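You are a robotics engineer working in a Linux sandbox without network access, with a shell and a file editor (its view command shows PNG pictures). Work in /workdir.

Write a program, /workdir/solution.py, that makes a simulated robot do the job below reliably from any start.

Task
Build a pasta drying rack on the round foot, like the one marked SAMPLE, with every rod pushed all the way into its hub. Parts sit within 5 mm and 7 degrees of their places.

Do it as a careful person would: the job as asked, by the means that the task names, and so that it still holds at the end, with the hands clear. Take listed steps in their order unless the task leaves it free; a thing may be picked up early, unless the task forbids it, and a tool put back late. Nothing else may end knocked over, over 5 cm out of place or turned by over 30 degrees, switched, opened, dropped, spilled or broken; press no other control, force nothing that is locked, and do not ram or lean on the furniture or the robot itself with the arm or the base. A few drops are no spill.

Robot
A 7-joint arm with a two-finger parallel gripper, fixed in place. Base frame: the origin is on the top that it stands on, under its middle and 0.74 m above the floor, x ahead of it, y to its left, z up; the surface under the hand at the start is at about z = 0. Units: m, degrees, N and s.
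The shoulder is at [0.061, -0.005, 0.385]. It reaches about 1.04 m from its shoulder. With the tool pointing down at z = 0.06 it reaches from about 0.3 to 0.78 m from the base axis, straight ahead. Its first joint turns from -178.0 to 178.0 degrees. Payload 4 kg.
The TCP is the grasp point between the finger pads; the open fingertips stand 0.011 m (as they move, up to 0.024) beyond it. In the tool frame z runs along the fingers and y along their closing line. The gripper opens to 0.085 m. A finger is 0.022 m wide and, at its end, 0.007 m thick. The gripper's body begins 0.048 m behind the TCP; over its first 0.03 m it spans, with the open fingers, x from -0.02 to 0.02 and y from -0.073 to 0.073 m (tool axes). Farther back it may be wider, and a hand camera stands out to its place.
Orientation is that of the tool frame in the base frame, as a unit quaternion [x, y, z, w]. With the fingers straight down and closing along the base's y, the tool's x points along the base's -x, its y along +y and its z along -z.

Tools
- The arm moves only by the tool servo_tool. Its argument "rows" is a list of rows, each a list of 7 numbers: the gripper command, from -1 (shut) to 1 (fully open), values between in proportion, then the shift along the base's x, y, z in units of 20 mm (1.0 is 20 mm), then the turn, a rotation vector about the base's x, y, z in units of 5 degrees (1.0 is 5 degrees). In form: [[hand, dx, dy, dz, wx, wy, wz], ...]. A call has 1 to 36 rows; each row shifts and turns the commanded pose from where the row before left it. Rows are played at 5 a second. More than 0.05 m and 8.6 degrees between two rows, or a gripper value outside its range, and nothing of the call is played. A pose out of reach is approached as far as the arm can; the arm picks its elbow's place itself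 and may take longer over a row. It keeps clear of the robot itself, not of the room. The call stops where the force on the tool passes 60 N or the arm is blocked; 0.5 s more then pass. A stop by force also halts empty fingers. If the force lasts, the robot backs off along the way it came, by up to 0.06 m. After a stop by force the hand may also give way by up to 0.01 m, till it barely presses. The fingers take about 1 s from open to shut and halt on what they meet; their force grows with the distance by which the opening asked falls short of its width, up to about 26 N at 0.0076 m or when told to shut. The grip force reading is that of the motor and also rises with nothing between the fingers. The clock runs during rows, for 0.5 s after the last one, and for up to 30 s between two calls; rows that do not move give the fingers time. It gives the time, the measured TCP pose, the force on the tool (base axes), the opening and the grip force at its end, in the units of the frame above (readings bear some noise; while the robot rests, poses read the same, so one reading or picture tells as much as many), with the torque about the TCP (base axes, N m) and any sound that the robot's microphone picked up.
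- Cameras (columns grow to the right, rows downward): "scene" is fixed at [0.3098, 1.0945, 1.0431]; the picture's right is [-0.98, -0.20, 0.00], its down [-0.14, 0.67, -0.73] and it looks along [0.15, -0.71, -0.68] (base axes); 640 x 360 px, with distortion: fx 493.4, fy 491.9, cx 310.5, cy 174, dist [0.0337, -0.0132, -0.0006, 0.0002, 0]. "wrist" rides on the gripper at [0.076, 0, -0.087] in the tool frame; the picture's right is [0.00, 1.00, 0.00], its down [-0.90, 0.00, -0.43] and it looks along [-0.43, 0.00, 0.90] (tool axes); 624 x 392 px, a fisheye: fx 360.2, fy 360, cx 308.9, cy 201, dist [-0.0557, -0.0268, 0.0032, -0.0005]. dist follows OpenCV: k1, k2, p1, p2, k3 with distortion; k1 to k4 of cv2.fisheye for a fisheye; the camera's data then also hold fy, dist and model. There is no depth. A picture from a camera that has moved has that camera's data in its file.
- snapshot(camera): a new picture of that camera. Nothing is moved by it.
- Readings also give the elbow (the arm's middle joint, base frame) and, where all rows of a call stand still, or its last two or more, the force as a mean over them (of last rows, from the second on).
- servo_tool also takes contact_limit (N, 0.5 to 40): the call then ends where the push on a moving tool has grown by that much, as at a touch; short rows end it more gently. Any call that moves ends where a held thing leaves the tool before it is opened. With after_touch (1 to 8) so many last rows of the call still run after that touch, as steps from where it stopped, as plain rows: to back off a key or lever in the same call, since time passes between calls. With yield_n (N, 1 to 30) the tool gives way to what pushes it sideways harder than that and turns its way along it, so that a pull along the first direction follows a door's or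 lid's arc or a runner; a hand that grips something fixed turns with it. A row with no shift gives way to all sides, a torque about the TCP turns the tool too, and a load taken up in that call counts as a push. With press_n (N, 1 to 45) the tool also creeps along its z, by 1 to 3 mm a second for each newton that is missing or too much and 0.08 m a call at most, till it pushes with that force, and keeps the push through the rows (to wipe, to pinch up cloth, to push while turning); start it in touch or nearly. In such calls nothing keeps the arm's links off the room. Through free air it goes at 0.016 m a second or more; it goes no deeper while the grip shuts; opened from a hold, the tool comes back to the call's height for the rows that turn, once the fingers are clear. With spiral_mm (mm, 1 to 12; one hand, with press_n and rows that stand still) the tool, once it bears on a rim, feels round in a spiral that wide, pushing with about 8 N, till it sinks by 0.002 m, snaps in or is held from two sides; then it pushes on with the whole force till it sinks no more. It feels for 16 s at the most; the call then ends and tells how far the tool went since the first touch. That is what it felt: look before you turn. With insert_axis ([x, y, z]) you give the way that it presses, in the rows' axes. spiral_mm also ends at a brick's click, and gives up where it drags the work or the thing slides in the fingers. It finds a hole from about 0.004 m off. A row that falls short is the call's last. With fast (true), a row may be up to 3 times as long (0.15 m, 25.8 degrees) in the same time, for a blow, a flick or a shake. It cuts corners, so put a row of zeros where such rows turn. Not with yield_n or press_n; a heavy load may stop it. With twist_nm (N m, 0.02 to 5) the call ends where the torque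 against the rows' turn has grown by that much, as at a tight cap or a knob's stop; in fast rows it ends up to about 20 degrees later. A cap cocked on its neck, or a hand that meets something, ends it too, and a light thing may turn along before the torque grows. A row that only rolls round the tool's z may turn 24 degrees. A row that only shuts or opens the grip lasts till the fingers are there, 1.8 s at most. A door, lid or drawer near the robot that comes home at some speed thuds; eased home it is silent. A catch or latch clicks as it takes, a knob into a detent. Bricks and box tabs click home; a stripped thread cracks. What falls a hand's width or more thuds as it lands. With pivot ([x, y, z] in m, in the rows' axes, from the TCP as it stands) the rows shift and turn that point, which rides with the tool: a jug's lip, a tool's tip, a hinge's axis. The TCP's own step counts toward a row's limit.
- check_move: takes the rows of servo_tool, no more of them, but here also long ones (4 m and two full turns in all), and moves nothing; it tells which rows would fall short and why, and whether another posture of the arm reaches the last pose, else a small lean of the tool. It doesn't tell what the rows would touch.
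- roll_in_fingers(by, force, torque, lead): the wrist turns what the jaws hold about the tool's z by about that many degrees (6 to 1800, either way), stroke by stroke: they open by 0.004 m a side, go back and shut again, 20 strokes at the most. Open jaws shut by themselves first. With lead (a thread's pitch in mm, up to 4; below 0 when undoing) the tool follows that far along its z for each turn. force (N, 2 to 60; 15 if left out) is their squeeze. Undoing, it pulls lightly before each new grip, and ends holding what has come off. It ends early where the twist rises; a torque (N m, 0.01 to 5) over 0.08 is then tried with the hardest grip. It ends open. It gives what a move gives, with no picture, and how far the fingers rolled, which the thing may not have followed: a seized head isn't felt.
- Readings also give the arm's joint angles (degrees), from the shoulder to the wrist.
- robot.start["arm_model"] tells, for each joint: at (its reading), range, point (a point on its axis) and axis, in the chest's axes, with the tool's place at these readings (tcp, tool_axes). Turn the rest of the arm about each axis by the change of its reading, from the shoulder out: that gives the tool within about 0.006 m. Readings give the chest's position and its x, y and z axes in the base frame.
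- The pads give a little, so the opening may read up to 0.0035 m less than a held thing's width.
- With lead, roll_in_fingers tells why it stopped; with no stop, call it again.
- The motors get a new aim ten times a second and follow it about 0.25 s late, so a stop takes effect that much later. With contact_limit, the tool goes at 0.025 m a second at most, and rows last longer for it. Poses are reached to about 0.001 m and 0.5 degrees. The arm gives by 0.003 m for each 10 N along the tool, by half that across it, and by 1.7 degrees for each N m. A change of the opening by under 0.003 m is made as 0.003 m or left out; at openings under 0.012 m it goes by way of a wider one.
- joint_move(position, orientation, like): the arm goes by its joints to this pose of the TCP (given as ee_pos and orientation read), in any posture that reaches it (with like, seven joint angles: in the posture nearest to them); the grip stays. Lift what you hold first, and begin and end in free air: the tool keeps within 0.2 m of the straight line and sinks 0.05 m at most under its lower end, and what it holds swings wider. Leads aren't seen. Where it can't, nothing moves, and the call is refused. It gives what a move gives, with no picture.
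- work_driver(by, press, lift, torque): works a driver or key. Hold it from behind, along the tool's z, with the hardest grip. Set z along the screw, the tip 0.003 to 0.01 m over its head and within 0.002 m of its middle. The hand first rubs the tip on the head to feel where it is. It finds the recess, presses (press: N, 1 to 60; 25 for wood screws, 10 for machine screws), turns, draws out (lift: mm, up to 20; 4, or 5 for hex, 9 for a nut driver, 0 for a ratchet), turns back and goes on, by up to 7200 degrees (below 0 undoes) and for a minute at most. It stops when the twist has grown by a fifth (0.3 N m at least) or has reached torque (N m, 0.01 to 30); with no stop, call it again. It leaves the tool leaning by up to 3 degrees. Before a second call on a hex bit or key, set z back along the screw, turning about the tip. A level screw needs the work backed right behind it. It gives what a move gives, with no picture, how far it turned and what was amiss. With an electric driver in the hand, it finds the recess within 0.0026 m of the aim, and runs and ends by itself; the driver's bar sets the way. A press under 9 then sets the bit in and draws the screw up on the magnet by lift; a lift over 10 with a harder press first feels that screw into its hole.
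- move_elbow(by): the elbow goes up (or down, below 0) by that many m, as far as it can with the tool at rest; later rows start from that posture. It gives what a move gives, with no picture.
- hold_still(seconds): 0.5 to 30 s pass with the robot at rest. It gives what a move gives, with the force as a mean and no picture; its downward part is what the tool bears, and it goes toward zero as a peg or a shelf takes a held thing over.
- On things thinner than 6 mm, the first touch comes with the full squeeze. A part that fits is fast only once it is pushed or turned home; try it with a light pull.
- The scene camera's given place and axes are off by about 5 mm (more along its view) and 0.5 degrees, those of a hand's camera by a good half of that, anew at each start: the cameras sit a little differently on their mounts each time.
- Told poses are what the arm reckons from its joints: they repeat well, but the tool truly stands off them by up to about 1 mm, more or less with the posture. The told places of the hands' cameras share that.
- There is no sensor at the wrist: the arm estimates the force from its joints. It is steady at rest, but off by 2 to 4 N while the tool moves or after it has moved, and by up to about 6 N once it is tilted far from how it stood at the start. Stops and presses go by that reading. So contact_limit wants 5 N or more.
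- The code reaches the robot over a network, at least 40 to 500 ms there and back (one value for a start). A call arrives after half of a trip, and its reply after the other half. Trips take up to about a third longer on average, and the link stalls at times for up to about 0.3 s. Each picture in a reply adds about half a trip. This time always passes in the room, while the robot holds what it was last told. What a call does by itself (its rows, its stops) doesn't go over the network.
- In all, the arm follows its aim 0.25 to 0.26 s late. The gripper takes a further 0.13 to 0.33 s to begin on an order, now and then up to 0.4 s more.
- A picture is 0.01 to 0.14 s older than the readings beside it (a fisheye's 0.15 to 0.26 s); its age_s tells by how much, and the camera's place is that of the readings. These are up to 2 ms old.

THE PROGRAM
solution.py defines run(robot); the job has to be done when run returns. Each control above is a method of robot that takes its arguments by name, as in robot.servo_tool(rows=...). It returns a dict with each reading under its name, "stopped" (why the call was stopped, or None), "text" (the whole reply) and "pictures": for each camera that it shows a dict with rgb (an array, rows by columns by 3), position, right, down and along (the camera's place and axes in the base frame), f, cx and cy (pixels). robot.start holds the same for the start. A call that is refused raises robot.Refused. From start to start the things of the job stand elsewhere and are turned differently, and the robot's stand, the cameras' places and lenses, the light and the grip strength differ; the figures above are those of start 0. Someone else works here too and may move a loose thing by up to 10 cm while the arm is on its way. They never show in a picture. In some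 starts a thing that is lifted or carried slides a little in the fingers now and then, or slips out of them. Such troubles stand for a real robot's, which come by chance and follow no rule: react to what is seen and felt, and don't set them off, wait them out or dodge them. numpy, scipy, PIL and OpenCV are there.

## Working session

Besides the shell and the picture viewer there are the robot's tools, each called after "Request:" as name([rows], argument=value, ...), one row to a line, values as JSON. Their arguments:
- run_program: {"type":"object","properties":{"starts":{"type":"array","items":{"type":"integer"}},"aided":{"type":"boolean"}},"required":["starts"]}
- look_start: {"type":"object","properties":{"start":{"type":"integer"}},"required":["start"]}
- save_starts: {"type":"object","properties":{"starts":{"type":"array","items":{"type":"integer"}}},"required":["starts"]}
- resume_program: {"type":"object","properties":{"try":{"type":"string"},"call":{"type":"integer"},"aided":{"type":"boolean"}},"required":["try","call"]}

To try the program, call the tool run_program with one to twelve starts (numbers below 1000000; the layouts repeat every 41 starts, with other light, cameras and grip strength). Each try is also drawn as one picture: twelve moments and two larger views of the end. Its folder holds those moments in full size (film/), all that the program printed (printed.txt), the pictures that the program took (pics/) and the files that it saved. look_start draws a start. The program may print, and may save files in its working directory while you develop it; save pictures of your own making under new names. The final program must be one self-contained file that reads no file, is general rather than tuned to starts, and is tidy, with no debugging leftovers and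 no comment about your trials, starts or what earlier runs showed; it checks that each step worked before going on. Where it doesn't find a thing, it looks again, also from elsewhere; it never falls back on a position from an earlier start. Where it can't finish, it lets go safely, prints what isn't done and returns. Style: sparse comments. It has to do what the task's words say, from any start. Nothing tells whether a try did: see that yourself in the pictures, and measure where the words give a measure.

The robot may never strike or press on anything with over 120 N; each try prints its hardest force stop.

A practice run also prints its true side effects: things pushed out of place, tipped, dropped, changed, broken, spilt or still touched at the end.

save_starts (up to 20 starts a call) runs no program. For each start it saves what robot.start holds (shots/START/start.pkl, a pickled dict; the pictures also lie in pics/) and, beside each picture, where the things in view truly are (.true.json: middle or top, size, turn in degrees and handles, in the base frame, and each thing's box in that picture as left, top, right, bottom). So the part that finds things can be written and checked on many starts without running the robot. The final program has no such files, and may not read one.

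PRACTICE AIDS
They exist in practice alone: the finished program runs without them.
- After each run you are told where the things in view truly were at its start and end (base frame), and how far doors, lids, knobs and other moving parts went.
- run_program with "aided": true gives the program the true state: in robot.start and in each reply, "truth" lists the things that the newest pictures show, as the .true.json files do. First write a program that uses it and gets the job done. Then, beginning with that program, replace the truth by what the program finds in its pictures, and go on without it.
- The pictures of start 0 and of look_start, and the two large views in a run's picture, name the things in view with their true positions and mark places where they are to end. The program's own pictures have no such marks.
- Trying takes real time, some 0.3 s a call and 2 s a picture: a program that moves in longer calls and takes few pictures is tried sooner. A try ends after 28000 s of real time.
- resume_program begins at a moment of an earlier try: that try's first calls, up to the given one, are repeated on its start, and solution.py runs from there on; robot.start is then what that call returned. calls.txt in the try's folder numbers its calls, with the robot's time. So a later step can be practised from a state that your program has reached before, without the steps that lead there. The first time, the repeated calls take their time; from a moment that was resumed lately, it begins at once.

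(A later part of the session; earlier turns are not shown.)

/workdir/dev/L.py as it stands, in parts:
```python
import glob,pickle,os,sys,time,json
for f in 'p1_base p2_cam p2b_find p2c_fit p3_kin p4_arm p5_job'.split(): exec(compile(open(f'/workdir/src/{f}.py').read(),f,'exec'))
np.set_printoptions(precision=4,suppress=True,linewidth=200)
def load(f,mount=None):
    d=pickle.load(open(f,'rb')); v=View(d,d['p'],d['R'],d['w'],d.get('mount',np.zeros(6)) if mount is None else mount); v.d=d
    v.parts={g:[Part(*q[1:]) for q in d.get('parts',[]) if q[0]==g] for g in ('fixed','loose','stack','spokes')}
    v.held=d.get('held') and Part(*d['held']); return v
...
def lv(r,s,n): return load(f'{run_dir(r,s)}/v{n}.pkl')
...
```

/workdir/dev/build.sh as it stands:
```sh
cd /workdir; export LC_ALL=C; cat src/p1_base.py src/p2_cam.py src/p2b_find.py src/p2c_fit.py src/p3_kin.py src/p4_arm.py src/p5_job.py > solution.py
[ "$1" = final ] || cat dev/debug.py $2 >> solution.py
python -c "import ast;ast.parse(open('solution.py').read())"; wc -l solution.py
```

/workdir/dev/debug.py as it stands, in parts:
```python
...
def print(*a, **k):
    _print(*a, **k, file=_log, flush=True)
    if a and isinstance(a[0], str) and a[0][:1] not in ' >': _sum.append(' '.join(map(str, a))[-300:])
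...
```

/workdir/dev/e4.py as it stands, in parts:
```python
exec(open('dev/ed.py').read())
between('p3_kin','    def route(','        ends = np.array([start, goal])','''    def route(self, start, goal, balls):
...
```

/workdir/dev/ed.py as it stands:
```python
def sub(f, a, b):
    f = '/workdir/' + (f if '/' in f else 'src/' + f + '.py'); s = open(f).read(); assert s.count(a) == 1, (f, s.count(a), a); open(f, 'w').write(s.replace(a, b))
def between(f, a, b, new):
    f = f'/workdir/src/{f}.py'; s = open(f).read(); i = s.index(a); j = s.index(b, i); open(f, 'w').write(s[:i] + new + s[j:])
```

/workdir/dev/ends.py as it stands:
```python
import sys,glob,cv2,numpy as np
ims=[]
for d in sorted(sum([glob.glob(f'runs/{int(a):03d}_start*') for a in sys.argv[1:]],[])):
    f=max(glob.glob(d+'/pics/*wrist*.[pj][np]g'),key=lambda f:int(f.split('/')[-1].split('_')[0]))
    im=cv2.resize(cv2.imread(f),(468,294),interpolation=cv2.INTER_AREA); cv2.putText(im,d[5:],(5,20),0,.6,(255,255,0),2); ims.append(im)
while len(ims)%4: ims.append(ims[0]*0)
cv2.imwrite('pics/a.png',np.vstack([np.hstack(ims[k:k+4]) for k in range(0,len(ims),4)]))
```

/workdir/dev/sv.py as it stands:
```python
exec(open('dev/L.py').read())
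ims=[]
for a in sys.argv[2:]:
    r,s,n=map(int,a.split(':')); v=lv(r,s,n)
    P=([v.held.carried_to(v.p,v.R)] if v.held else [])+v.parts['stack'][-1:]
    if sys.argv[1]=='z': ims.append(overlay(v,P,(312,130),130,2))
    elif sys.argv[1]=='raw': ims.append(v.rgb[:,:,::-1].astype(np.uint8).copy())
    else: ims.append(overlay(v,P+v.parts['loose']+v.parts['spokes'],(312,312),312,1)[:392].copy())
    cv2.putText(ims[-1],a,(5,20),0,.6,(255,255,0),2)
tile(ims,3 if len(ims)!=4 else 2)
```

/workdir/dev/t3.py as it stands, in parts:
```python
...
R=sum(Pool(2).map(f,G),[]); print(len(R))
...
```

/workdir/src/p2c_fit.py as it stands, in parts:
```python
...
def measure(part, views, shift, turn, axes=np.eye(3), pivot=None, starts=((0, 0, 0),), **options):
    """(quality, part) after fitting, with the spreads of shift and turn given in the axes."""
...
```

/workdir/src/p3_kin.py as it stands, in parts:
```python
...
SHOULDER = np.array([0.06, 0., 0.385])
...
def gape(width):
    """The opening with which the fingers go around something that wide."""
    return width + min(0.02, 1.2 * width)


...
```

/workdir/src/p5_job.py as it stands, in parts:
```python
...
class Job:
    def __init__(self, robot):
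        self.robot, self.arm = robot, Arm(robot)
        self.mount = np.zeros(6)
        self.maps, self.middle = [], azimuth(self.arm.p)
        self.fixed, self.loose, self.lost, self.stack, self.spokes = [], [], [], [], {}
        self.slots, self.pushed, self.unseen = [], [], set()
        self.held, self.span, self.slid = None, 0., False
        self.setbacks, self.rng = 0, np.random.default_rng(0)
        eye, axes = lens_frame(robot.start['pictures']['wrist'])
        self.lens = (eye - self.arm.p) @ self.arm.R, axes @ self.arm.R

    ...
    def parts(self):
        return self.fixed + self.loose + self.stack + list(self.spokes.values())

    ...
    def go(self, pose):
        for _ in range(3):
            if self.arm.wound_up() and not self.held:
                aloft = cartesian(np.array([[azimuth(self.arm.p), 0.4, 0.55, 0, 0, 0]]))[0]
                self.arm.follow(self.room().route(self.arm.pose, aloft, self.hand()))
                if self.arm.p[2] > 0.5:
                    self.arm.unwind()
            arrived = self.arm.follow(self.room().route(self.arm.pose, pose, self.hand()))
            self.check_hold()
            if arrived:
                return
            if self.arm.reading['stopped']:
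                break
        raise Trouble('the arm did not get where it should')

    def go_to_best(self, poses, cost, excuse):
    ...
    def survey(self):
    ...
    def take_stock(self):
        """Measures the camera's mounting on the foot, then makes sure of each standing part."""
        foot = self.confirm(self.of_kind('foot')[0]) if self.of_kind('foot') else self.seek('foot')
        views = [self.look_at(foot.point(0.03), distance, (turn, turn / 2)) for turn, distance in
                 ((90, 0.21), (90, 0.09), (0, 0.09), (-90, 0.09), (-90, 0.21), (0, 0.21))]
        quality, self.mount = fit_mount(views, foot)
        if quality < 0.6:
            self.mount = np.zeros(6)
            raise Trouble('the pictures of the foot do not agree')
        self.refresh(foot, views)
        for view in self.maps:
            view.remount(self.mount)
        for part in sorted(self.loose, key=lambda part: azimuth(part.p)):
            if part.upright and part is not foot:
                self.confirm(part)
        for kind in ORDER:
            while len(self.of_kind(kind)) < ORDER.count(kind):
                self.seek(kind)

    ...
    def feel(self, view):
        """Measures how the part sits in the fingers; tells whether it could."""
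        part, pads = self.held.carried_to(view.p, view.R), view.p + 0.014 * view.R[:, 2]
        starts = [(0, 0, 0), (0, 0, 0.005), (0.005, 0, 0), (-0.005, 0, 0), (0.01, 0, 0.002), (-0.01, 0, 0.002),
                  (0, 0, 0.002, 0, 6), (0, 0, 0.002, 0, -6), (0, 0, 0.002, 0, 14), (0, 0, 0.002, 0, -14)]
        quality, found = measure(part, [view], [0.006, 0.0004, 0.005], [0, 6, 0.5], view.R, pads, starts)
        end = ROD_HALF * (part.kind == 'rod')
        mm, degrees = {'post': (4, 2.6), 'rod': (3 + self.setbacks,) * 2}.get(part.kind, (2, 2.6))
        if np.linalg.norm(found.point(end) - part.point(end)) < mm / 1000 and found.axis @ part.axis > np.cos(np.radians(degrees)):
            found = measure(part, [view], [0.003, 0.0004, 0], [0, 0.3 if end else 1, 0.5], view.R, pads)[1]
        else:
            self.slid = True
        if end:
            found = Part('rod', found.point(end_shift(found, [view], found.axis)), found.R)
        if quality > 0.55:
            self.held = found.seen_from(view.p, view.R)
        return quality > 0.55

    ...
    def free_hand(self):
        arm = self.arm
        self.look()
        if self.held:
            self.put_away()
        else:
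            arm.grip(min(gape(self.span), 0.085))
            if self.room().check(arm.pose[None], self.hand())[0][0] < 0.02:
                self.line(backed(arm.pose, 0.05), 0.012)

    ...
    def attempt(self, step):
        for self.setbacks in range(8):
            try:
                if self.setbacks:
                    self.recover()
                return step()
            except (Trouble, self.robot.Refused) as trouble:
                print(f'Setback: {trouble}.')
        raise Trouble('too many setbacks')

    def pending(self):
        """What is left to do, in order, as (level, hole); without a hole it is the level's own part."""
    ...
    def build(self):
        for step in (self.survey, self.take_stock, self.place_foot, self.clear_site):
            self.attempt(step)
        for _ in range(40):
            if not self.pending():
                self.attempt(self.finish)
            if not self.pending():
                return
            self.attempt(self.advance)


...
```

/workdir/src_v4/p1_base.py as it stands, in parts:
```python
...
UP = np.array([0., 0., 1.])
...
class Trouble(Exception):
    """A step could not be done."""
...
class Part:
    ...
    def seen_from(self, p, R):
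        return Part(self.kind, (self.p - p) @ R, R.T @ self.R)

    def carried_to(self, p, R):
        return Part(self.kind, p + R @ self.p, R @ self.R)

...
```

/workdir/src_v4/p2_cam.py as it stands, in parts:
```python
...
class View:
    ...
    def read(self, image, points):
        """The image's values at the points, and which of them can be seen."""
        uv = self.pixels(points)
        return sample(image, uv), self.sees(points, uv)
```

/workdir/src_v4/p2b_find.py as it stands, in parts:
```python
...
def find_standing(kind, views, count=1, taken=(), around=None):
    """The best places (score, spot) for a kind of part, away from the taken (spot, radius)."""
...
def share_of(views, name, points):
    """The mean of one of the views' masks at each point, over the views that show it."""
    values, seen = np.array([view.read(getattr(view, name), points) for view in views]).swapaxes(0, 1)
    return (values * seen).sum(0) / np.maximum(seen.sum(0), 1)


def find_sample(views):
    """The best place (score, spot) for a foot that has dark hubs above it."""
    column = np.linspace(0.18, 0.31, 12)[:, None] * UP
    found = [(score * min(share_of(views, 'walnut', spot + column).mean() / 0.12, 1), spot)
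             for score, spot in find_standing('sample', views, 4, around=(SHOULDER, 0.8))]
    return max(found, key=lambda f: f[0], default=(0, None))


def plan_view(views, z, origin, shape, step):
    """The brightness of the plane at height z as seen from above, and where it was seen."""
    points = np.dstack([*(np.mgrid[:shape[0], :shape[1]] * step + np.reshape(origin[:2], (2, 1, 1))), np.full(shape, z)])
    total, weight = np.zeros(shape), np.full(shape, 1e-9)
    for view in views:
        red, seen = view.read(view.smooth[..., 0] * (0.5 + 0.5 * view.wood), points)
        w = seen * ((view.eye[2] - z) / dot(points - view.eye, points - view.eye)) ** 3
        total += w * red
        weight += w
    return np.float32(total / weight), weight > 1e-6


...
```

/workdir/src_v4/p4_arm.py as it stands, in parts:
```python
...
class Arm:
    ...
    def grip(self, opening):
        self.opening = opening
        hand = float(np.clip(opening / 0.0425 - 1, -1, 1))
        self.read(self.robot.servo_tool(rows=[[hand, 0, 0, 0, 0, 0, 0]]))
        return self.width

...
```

View /workdir/pics/a.png

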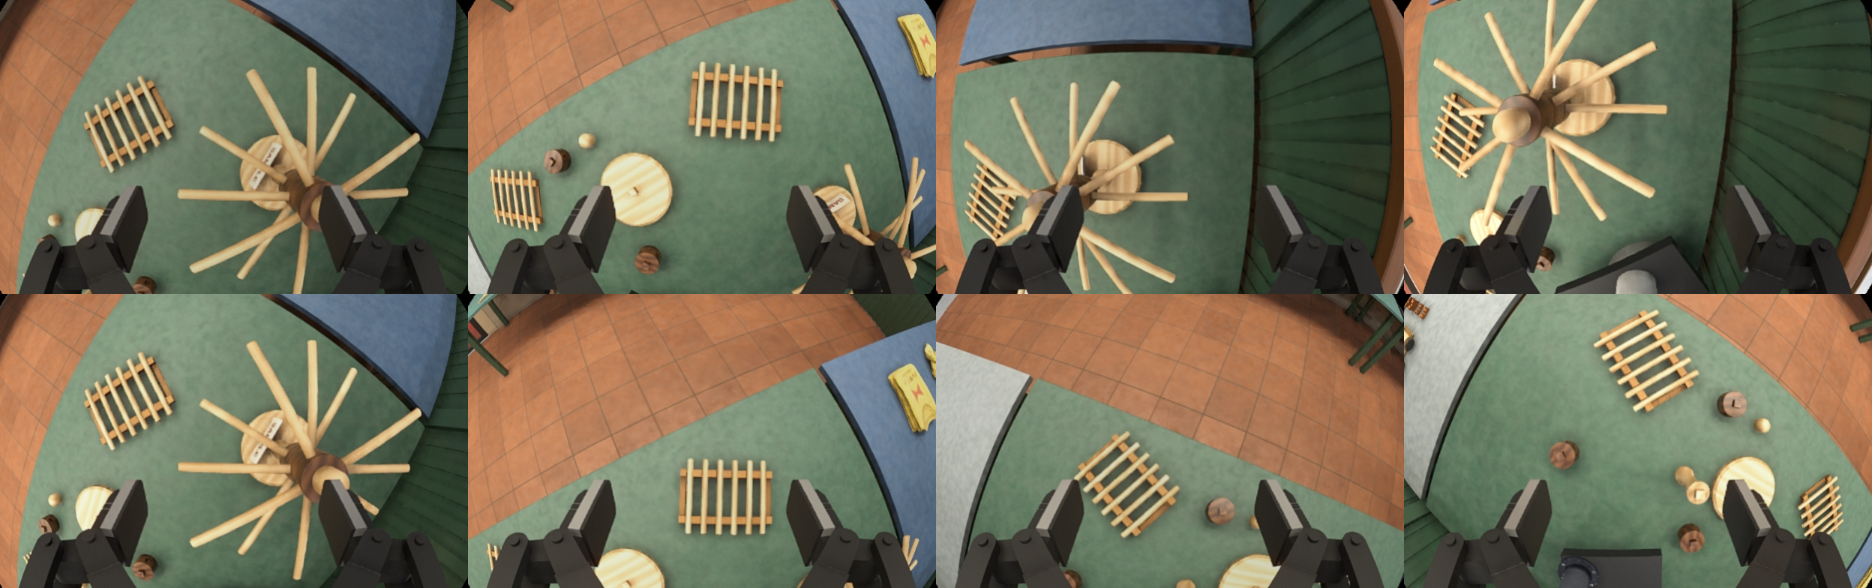

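```bash
cd /workdir && cat > dev/t8.py <<'E'
exec(open('dev/L.py').read())
from multiprocessing import Pool
column = np.linspace(0.18, 0.31, 12)[:, None] * UP
def f(d):
    V=[]
    for n in range(20):
        v=load(f'{d}/v{n}.pkl')
        if v.parts['fixed']: break
        V.append(v)
    out=[]
    for score, spot in find_standing('sample', V, 4, around=(SHOULDER, 0.8)):
        w,o=share_of(V,'walnut',spot+column).mean(),share_of(V,'wood',spot+column).mean()
        out.append((score*min(w/0.12,1)*o**3,score,w,o,sum(int(x.read(x.wood,spot+column)[1].sum()) for x in V)))
    out.sort(reverse=True)
    return d[5:]+f' n{len(V)} '+' | '.join(' '.join(f'{x:.2f}' for x in o[:4])+f' {o[4]}' for o in out[:2])
D=sorted(d for r in (38,47,48,51) for d in glob.glob(f'runs/{r:03d}_start*') if os.path.exists(d+'/v15.pkl'))
for r in Pool(2).imap(f,D): print(r)
E
timeout 570 python dev/t8.py
```

```text
038_start16 n7 0.40 0.40 0.28 1.00 42 | 0.04 0.28 0.08 0.58 12
038_start17 n7 0.32 0.32 0.20 1.00 12 | 0.08 0.12 0.08 1.00 30
038_start19 n7 0.28 0.28 0.22 1.00 21 | 0.09 0.12 0.09 1.00 33
038_start20 n20 0.13 0.13 0.40 1.00 35 | 0.13 0.13 0.24 1.00 88
038_start21 n20 0.07 0.11 0.07 1.00 97 | 0.00 0.39 0.00 0.08 2
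038_start22 n7 0.31 0.31 0.46 1.00 12 | 0.14 0.14 0.14 1.00 26
038_start23 n7 0.41 0.41 0.84 1.00 20 | 0.00 0.17 0.00 1.00 64
038_start24 n7 0.22 0.38 0.67 0.83 10 | 0.11 0.11 0.12 1.00 23
047_start20 n8 0.23 0.40 0.25 0.83 10 | 0.17 0.17 0.98 1.00 14
047_start24 n8 0.40 0.40 0.58 1.00 22 | 0.00 0.12 0.00 1.00 19
047_start25 n8 0.40 0.40 0.14 1.00 13 | 0.00 0.29 0.00 0.75 12
047_start26 n8 0.38 0.39 0.12 1.00 12 | 0.00 0.19 0.00 0.68 12
047_start27 n8 0.30 0.30 0.60 1.00 42 | 0.00 0.24 0.00 0.61 12
047_start28 n8 0.36 0.36 0.42 1.00 18 | 0.00 0.27 0.00 0.83 12
047_start29 n8 0.37 0.37 0.45 1.00 32 | 0.00 0.15 0.00 0.62 13
047_start31 n8 0.32 0.32 0.29 1.00 13 | 0.00 0.26 0.00 0.03 8
048_start17 n8 0.35 0.35 0.30 1.00 24 | 0.08 0.12 0.08 1.00 12
048_start24 n8 0.39 0.39 0.62 1.00 23 | 0.01 0.12 0.17 0.42 5
048_start32 n8 0.42 0.42 0.66 1.00 52 | 0.14 0.14 0.25 1.00 12
048_start33 n8 0.39 0.39 0.18 1.00 12 | 0.00 0.19 0.00 0.59 12
048_start35 n8 0.34 0.34 0.46 1.00 23 | 0.04 0.13 0.17 0.69 9
048_start36 n8 0.25 0.36 0.08 1.00 12 | 0.00 0.15 0.00 0.92 12
048_start4 n8 0.44 0.44 0.56 1.00 32 | 0.03 0.12 0.25 0.66 9
048_start71 n8 0.39 0.39 0.49 1.00 24 | 0.12 0.12 0.12 1.00 33
051_start41 n8 0.32 0.32 0.48 1.00 52 | 0.10 0.15 0.08 1.00 24
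051_start42 n8 0.43 0.43 0.69 1.00 24 | 0.02 0.12 0.02 1.00 40
051_start43 n8 0.43 0.43 0.67 1.00 36 | 0.12 0.12 1.00 1.00 12
051_start44 n8 0.36 0.36 0.71 1.00 24 | 0.00 0.17 0.00 0.50 12
051_start46 n8 0.27 0.27 0.21 1.00 12 | 0.12 0.12 0.39 1.00 24
051_start47 n8 0.31 0.31 0.71 1.00 23 | 0.00 0.11 0.00 1.00 52
051_start50 n8 0.39 0.39 0.62 1.00 36 | 0.00 0.52 0.17 0.17 2
051_start51 n8 0.33 0.33 0.13 1.00 12 | 0.01 0.11 0.01 1.00 26
051_start54 n8 0.56 0.56 0.92 1.00 18 | 0.10 0.14 0.08 1.00 28
051_start55 n8 0.32 0.32 0.52 1.00 48 | 0.00 0.17 0.00 0.00 14
```

```bash
cd /workdir && cat > dev/e5.py <<'E'
exec(open('dev/ed.py').read())
between('p2b_find','def find_sample(','def plan_view(','''def find_sample(views):
    """The best place (score, spot) for a foot that has dark hubs above it; it scores nothing if it has a rival."""
    column, found = np.linspace(0.18, 0.31, 12)[:, None] * UP, [(0, None)] * 2
    for score, spot in find_standing('sample', views, 4, around=(SHOULDER, 0.8)):
        walnut, wood = (share_of(views, name, spot + column).mean() for name in ('walnut', 'wood'))
        found.append((score * min(walnut / 0.12, 1) * np.clip(2 * wood - 0.6, 0, 1), spot))
    (rival, _), (score, spot) = sorted(found, key=lambda f: f[0])[-2:]
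    return score * (rival < 0.7 * score), spot


''')
sub('p5_job','''            if self.arm.reading['stopped']:
                break
        raise Trouble('the arm did not get''','''            if self.arm.reading['stopped']:
                self.bumps += 1
                raise Trouble('the arm ran into something')
        raise Trouble('the arm did not get''')
sub('p5_job','''self.setbacks, self.rng = 0, np.random''','''self.setbacks, self.bumps, self.rng = 0, 0, np.random''')
sub('p5_job','''                print(f'Setback: {trouble}.')
''','''                print(f'Setback: {trouble}.')
                if self.bumps > 2:
                    break
''')
sub('p5_job','''            arm.grip(min(gape(self.span), 0.085))
''','''            arm.grip(min(max(gape(self.span), arm.width), 0.085))
''')
sub('p5_job','''        """Measures the camera's mounting on the foot, then makes sure of each standing part."""
''','''        """Surveys the table, measures the camera's mounting on the foot, then makes sure of each standing part."""
        self.survey()
''')
sub('p5_job','''(self.survey, self.take_stock,''','''(self.take_stock,''')
E
python dev/e5.py; grep -h "play False" runs/04[78]_start*/log.txt runs/051_start{4,51,54,55}*/log.txt | cut -c1-62 | sed 's/row [0-9]*/row/' | sed 's/ miss.*//' | sort | uniq -c; grep -n -B8 -A12 "not seen properly" runs/051_start55/log.txt | cut -c1-180; python dev/ends.py 51
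```

```text
     33     play False None
    259     play False stopped in row: the force on the tool change
    137     play False stopped in row: the force on the tool changed
      5     play False stopped in row: the held thing left the tool;
39-> add_part post t=162
40-      m [v29] q0.81 post[ 618.5 -119.2    0. ]y0.0 d[-0.4  0.   0. ] tilt 0.0
41-    play True None miss [-0.  -0.4 -0.2] pose [24.4  0.   0. ] F [0.4, -0.7, 2.0] 
42-  pick post[ 618.5 -119.2    0. ]y24.4 f -> None w=0.016 pose=[ 0.619 -0.119  0.176 24.384  0.     0.   ] q=[-15.4, 48.3, -6.0, 77.0, 5.6, 54.7, 32.3] post[ -0.4   0.  176.1]y-0
43-      m [v30] q0.41 post[ 601.1 -129.6   74.7]y24.4 d[-18.3  -8.5   0.5] tilt 7.0
44-  feel v30 -> False post[ -0.4   0.  176.1]y-0.1 ax[ 0.003  0.005 -1.   ] lp=0.2
45-      m [v31] q0.42 post[ 365. -165.   72.]y21.7 d[10.2  4.4  3.2] tilt 3.4
46-  feel v31 -> False post[ -0.4   0.  176.1]y-0.1 ax[ 0.003  0.005 -1.   ] lp=0.2
47:Setback: the post is not seen properly in the fingers.
48-> recover t=179
49-> put_away t=179
50-      m [v33] q0.44 post[334.8 402.2  58.4]y25.7 ax[0.012 0.003 1.   ] d[-5.5 -2.2 -1. ] tilt 0.7
51-  feel v33 -> False post[ -0.4   0.  176.1]y-0.1 ax[ 0.003  0.005 -1.   ] lp=0.2
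52-    play True None miss [0.2 0.1 1.2] pose [25.3  0.2  0. ] F [-0.8, -1.1, 5.3] 
53-  let_go -> post[340.3 405.4   0.2]y25.8 pose=[ 0.34   0.405  0.245 25.342  0.176  0.   ] q=[46.7, 34.7, -13.5, 90.9, 9.4, 55.2, -38.0]
54-      m [v34] q0.90 post[340.  406.5   0. ]y-0.0 d[-0.   1.5  0. ] tilt 0.0
55-> check_rack t=198
56-      m [v35,v36] q0.94 foot[ 400.6 -151.1   -0. ]y21.4 d[ 0.4  0.2 -0. ] tilt 0.0
57-      m [v35,v36] q0.94 foot[ 400.6 -151.1   -0. ]y21.4 d[-0.  0. -0.] tilt 0.0
58-> add_part post t=212
59-      m [v37] q0.91 post[339.8 406.4   0. ]y0.0 d[-0.3 -0.2  0. ] tilt 0.0
```

View /workdir/pics/a.png

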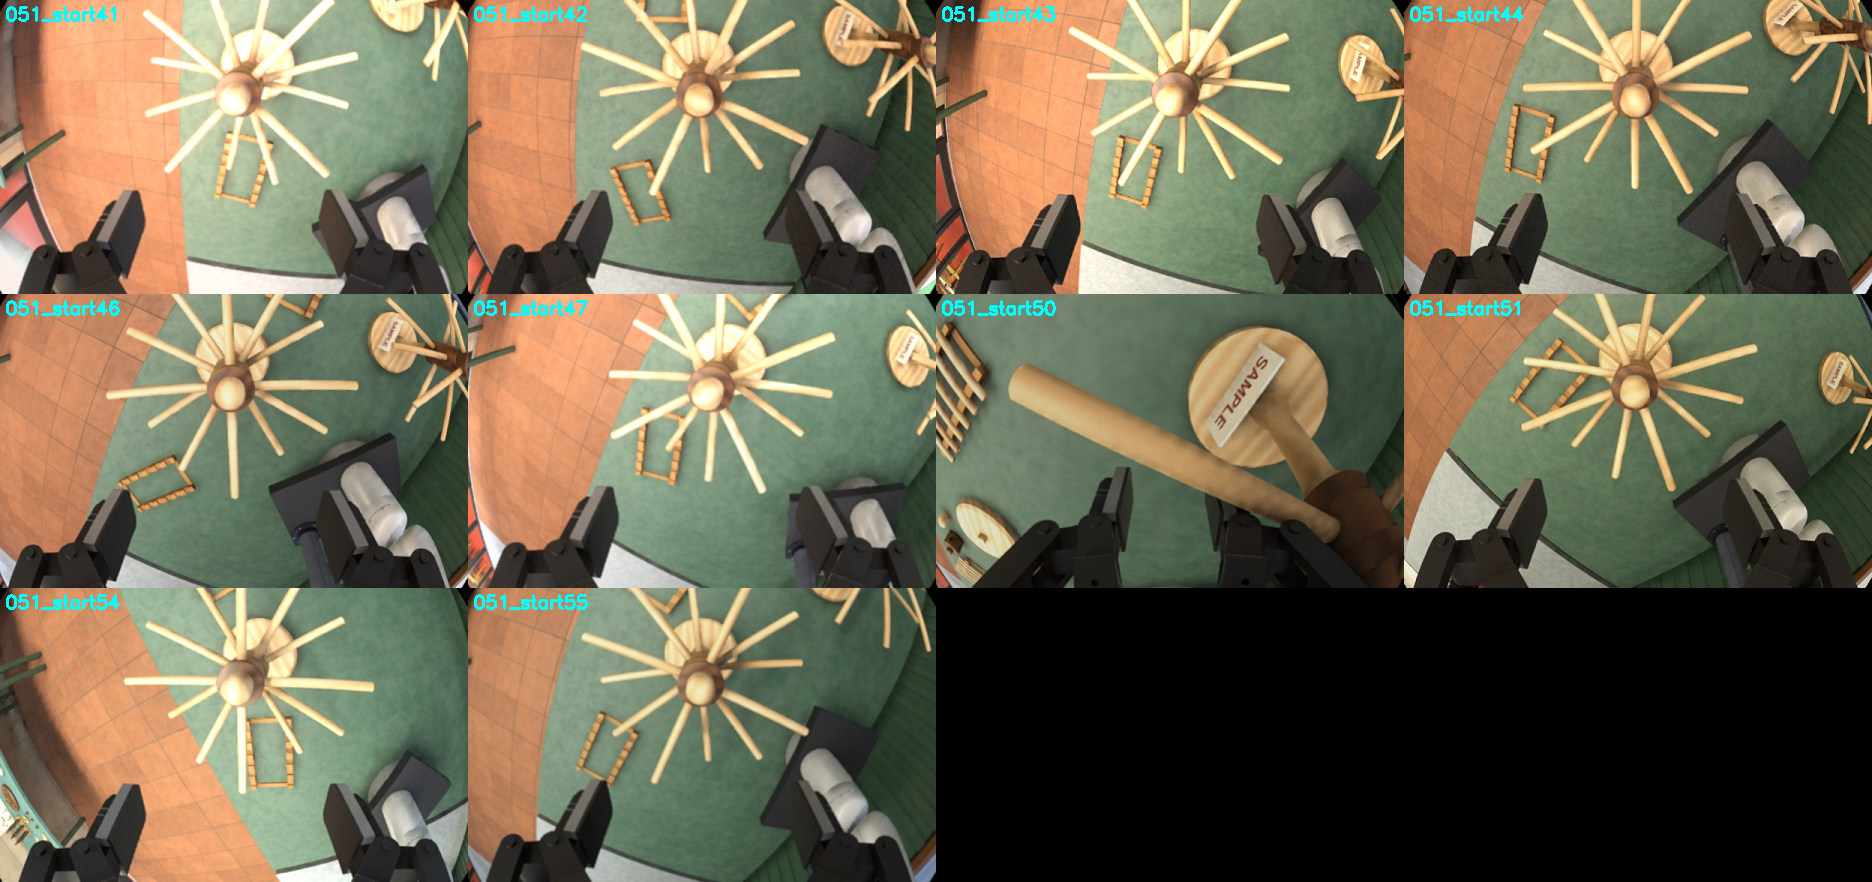

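```bash
cd /workdir && python dev/sv.py z 51:55:30 51:55:31 51:55:38; grep -h -B1 -E 'feel v[0-9]+ -> \w+ post' runs/04[78]_start*/log.txt runs/051_start*/log.txt | grep -o ' q[01]\.[0-9]*' | sort | tr -d '\n'
```

```text
 q0.41 q0.42 q0.44 q0.67 q0.75 q0.76 q0.76 q0.78 q0.80 q0.82 q0.84 q0.85 q0.85 q0.85 q0.86 q0.86 q0.86 q0.86 q0.86 q0.87 q0.87 q0.88 q0.88 q0.88 q0.88 q0.88 q0.88 q0.89 q0.89 q0.89 q0.89 q0.89 q0.89 q0.89 q0.90 q0.90 q0.90 q0.90 q0.90 q0.91 q0.91 q0.92 q0.92 q0.92 q0.92 q0.93 q0.93 q0.93 q0.93 q0.93 q0.93 q0.93 q0.94 q0.94
```

View /workdir/pics/a.png

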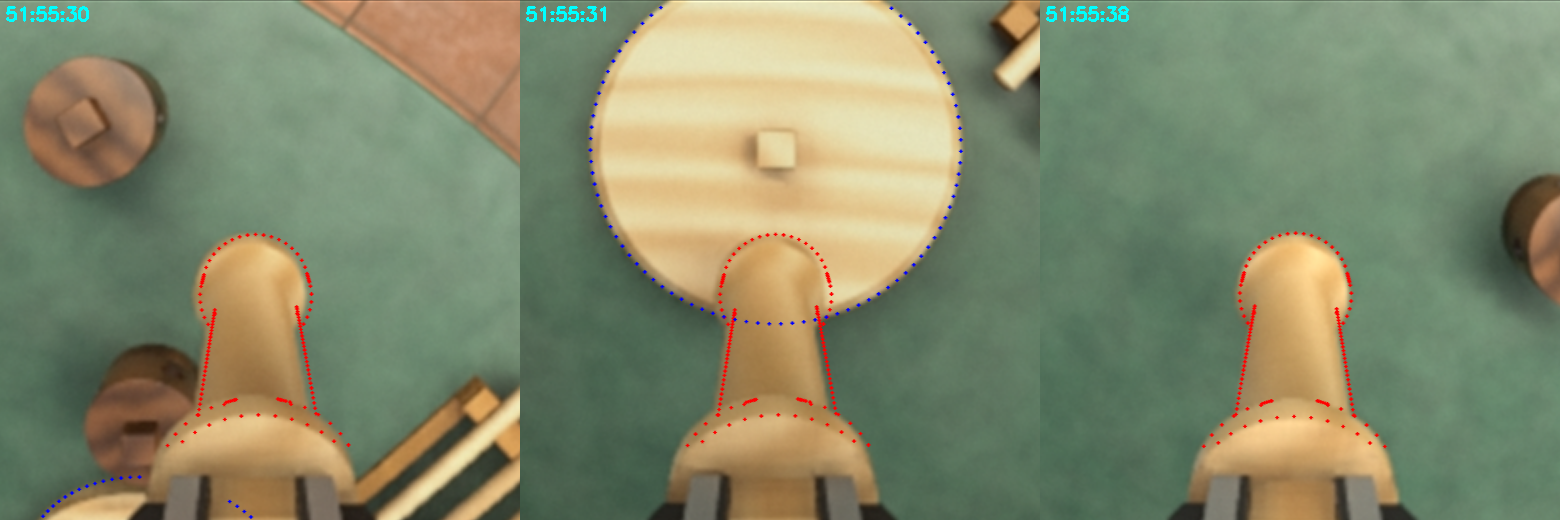

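```bash
cd /workdir && cat > dev/t9.py <<'E'
exec(open('dev/L.py').read())
for a in ((51,55,30),(51,55,31),(51,55,33),(51,55,38)):
    view=lv(*a); part, pads = view.held.carried_to(view.p, view.R), view.p + 0.014 * view.R[:, 2]
    print(view.d['mount'], view.held.axis)
    for sy,rx in ((0.0004,0),(0.0008,0),(0.0004,0.3),(0.0008,0.3)):
        q,f=measure(part, [view], [0.006, sy, 0.005], [rx, 6, 0.5], view.R, pads); h=f.seen_from(view.p,view.R); print(a,sy,rx,round(q,2),h.p*1e3,h.axis)
E
python dev/t9.py
```

```text
[ 0.0003 -0.0004 -0.0013  0.2486 -0.0024  0.0369] [ 0.0031  0.0047 -1.    ]
(51, 55, 30) 0.0004 0 0.19 [ -0.4669  -0.0603 176.2304] [ 0.0052  0.0047 -1.    ]
(51, 55, 30) 0.0008 0 0.85 [ -0.9541  -1.6397 177.397 ] [ 0.0031  0.0047 -1.    ]
(51, 55, 30) 0.0004 0.3 0.88 [ -0.4728  -2.3251 176.1554] [ 0.0037  0.0144 -0.9999]
(51, 55, 30) 0.0008 0.3 0.86 [ -0.6652  -2.245  176.908 ] [ 0.0026  0.0113 -0.9999]
[ 0.0003 -0.0004 -0.0013  0.2486 -0.0024  0.0369] [ 0.0031  0.0047 -1.    ]
(51, 55, 31) 0.0004 0 0.22 [ -0.2195  -0.0041 175.8864] [ 0.0055  0.0047 -1.    ]
(51, 55, 31) 0.0008 0 0.85 [ -0.8551  -1.584  178.1525] [ 0.0006  0.0047 -1.    ]
(51, 55, 31) 0.0004 0.3 0.9 [ -0.5672  -2.3043 177.2419] [ 0.0012  0.0147 -0.9999]
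(51, 55, 31) 0.0008 0.3 0.89 [ -0.7953  -2.2152 178.3595] [-0.0016  0.0118 -0.9999]
[ 0.0003 -0.0004 -0.0013  0.2486 -0.0024  0.0369] [ 0.0031  0.0047 -1.    ]
(51, 55, 33) 0.0004 0 0.21 [  0.301   -0.0696 175.7269] [ 0.0019  0.0047 -1.    ]
(51, 55, 33) 0.0008 0 0.89 [ -1.0732  -1.5881 178.8083] [ 0.0003  0.0047 -1.    ]
(51, 55, 33) 0.0004 0.3 0.9 [ -0.3511  -2.0213 175.7842] [ 0.0047  0.0134 -0.9999]
(51, 55, 33) 0.0008 0.3 0.92 [ -0.8427  -1.9569 177.9337] [ 0.0009  0.0098 -1.    ]
[ 0.0003 -0.0004 -0.0013  0.2486 -0.0024  0.0369] [-0.002  -0.0004 -1.    ]
(51, 55, 38) 0.0004 0 0.87 [ -0.9003  -0.6184 178.5147] [-0.0054 -0.0004 -1.    ]
(51, 55, 38) 0.0008 0 0.88 [ -0.8754  -0.6857 178.4388] [-0.0059 -0.0004 -1.    ]
(51, 55, 38) 0.0004 0.3 0.94 [ -0.7679  -0.9344 178.0174] [-0.0041  0.0037 -1.    ]
(51, 55, 38) 0.0008 0.3 0.94 [ -0.8654  -0.8835 178.4088] [-0.005   0.0025 -1.    ]
```

```bash
cd /workdir && cat > dev/e6.py <<'E'
exec(open('dev/ed.py').read())
sub('p5_job','[0.006, 0.0004, 0.005], [0, 6, 0.5]','[0.006, 0.0005, 0.005], [0.3, 6, 0.5]')
sub('p5_job','[0.003, 0.0004, 0], [0, 0.3 if end else 1, 0.5]','[0.003, 0.0005, 0], [0.3, 0.3 if end else 1, 0.5]')
E
python dev/e6.py; bash dev/build.sh
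```

```text
1951 solution.py
```

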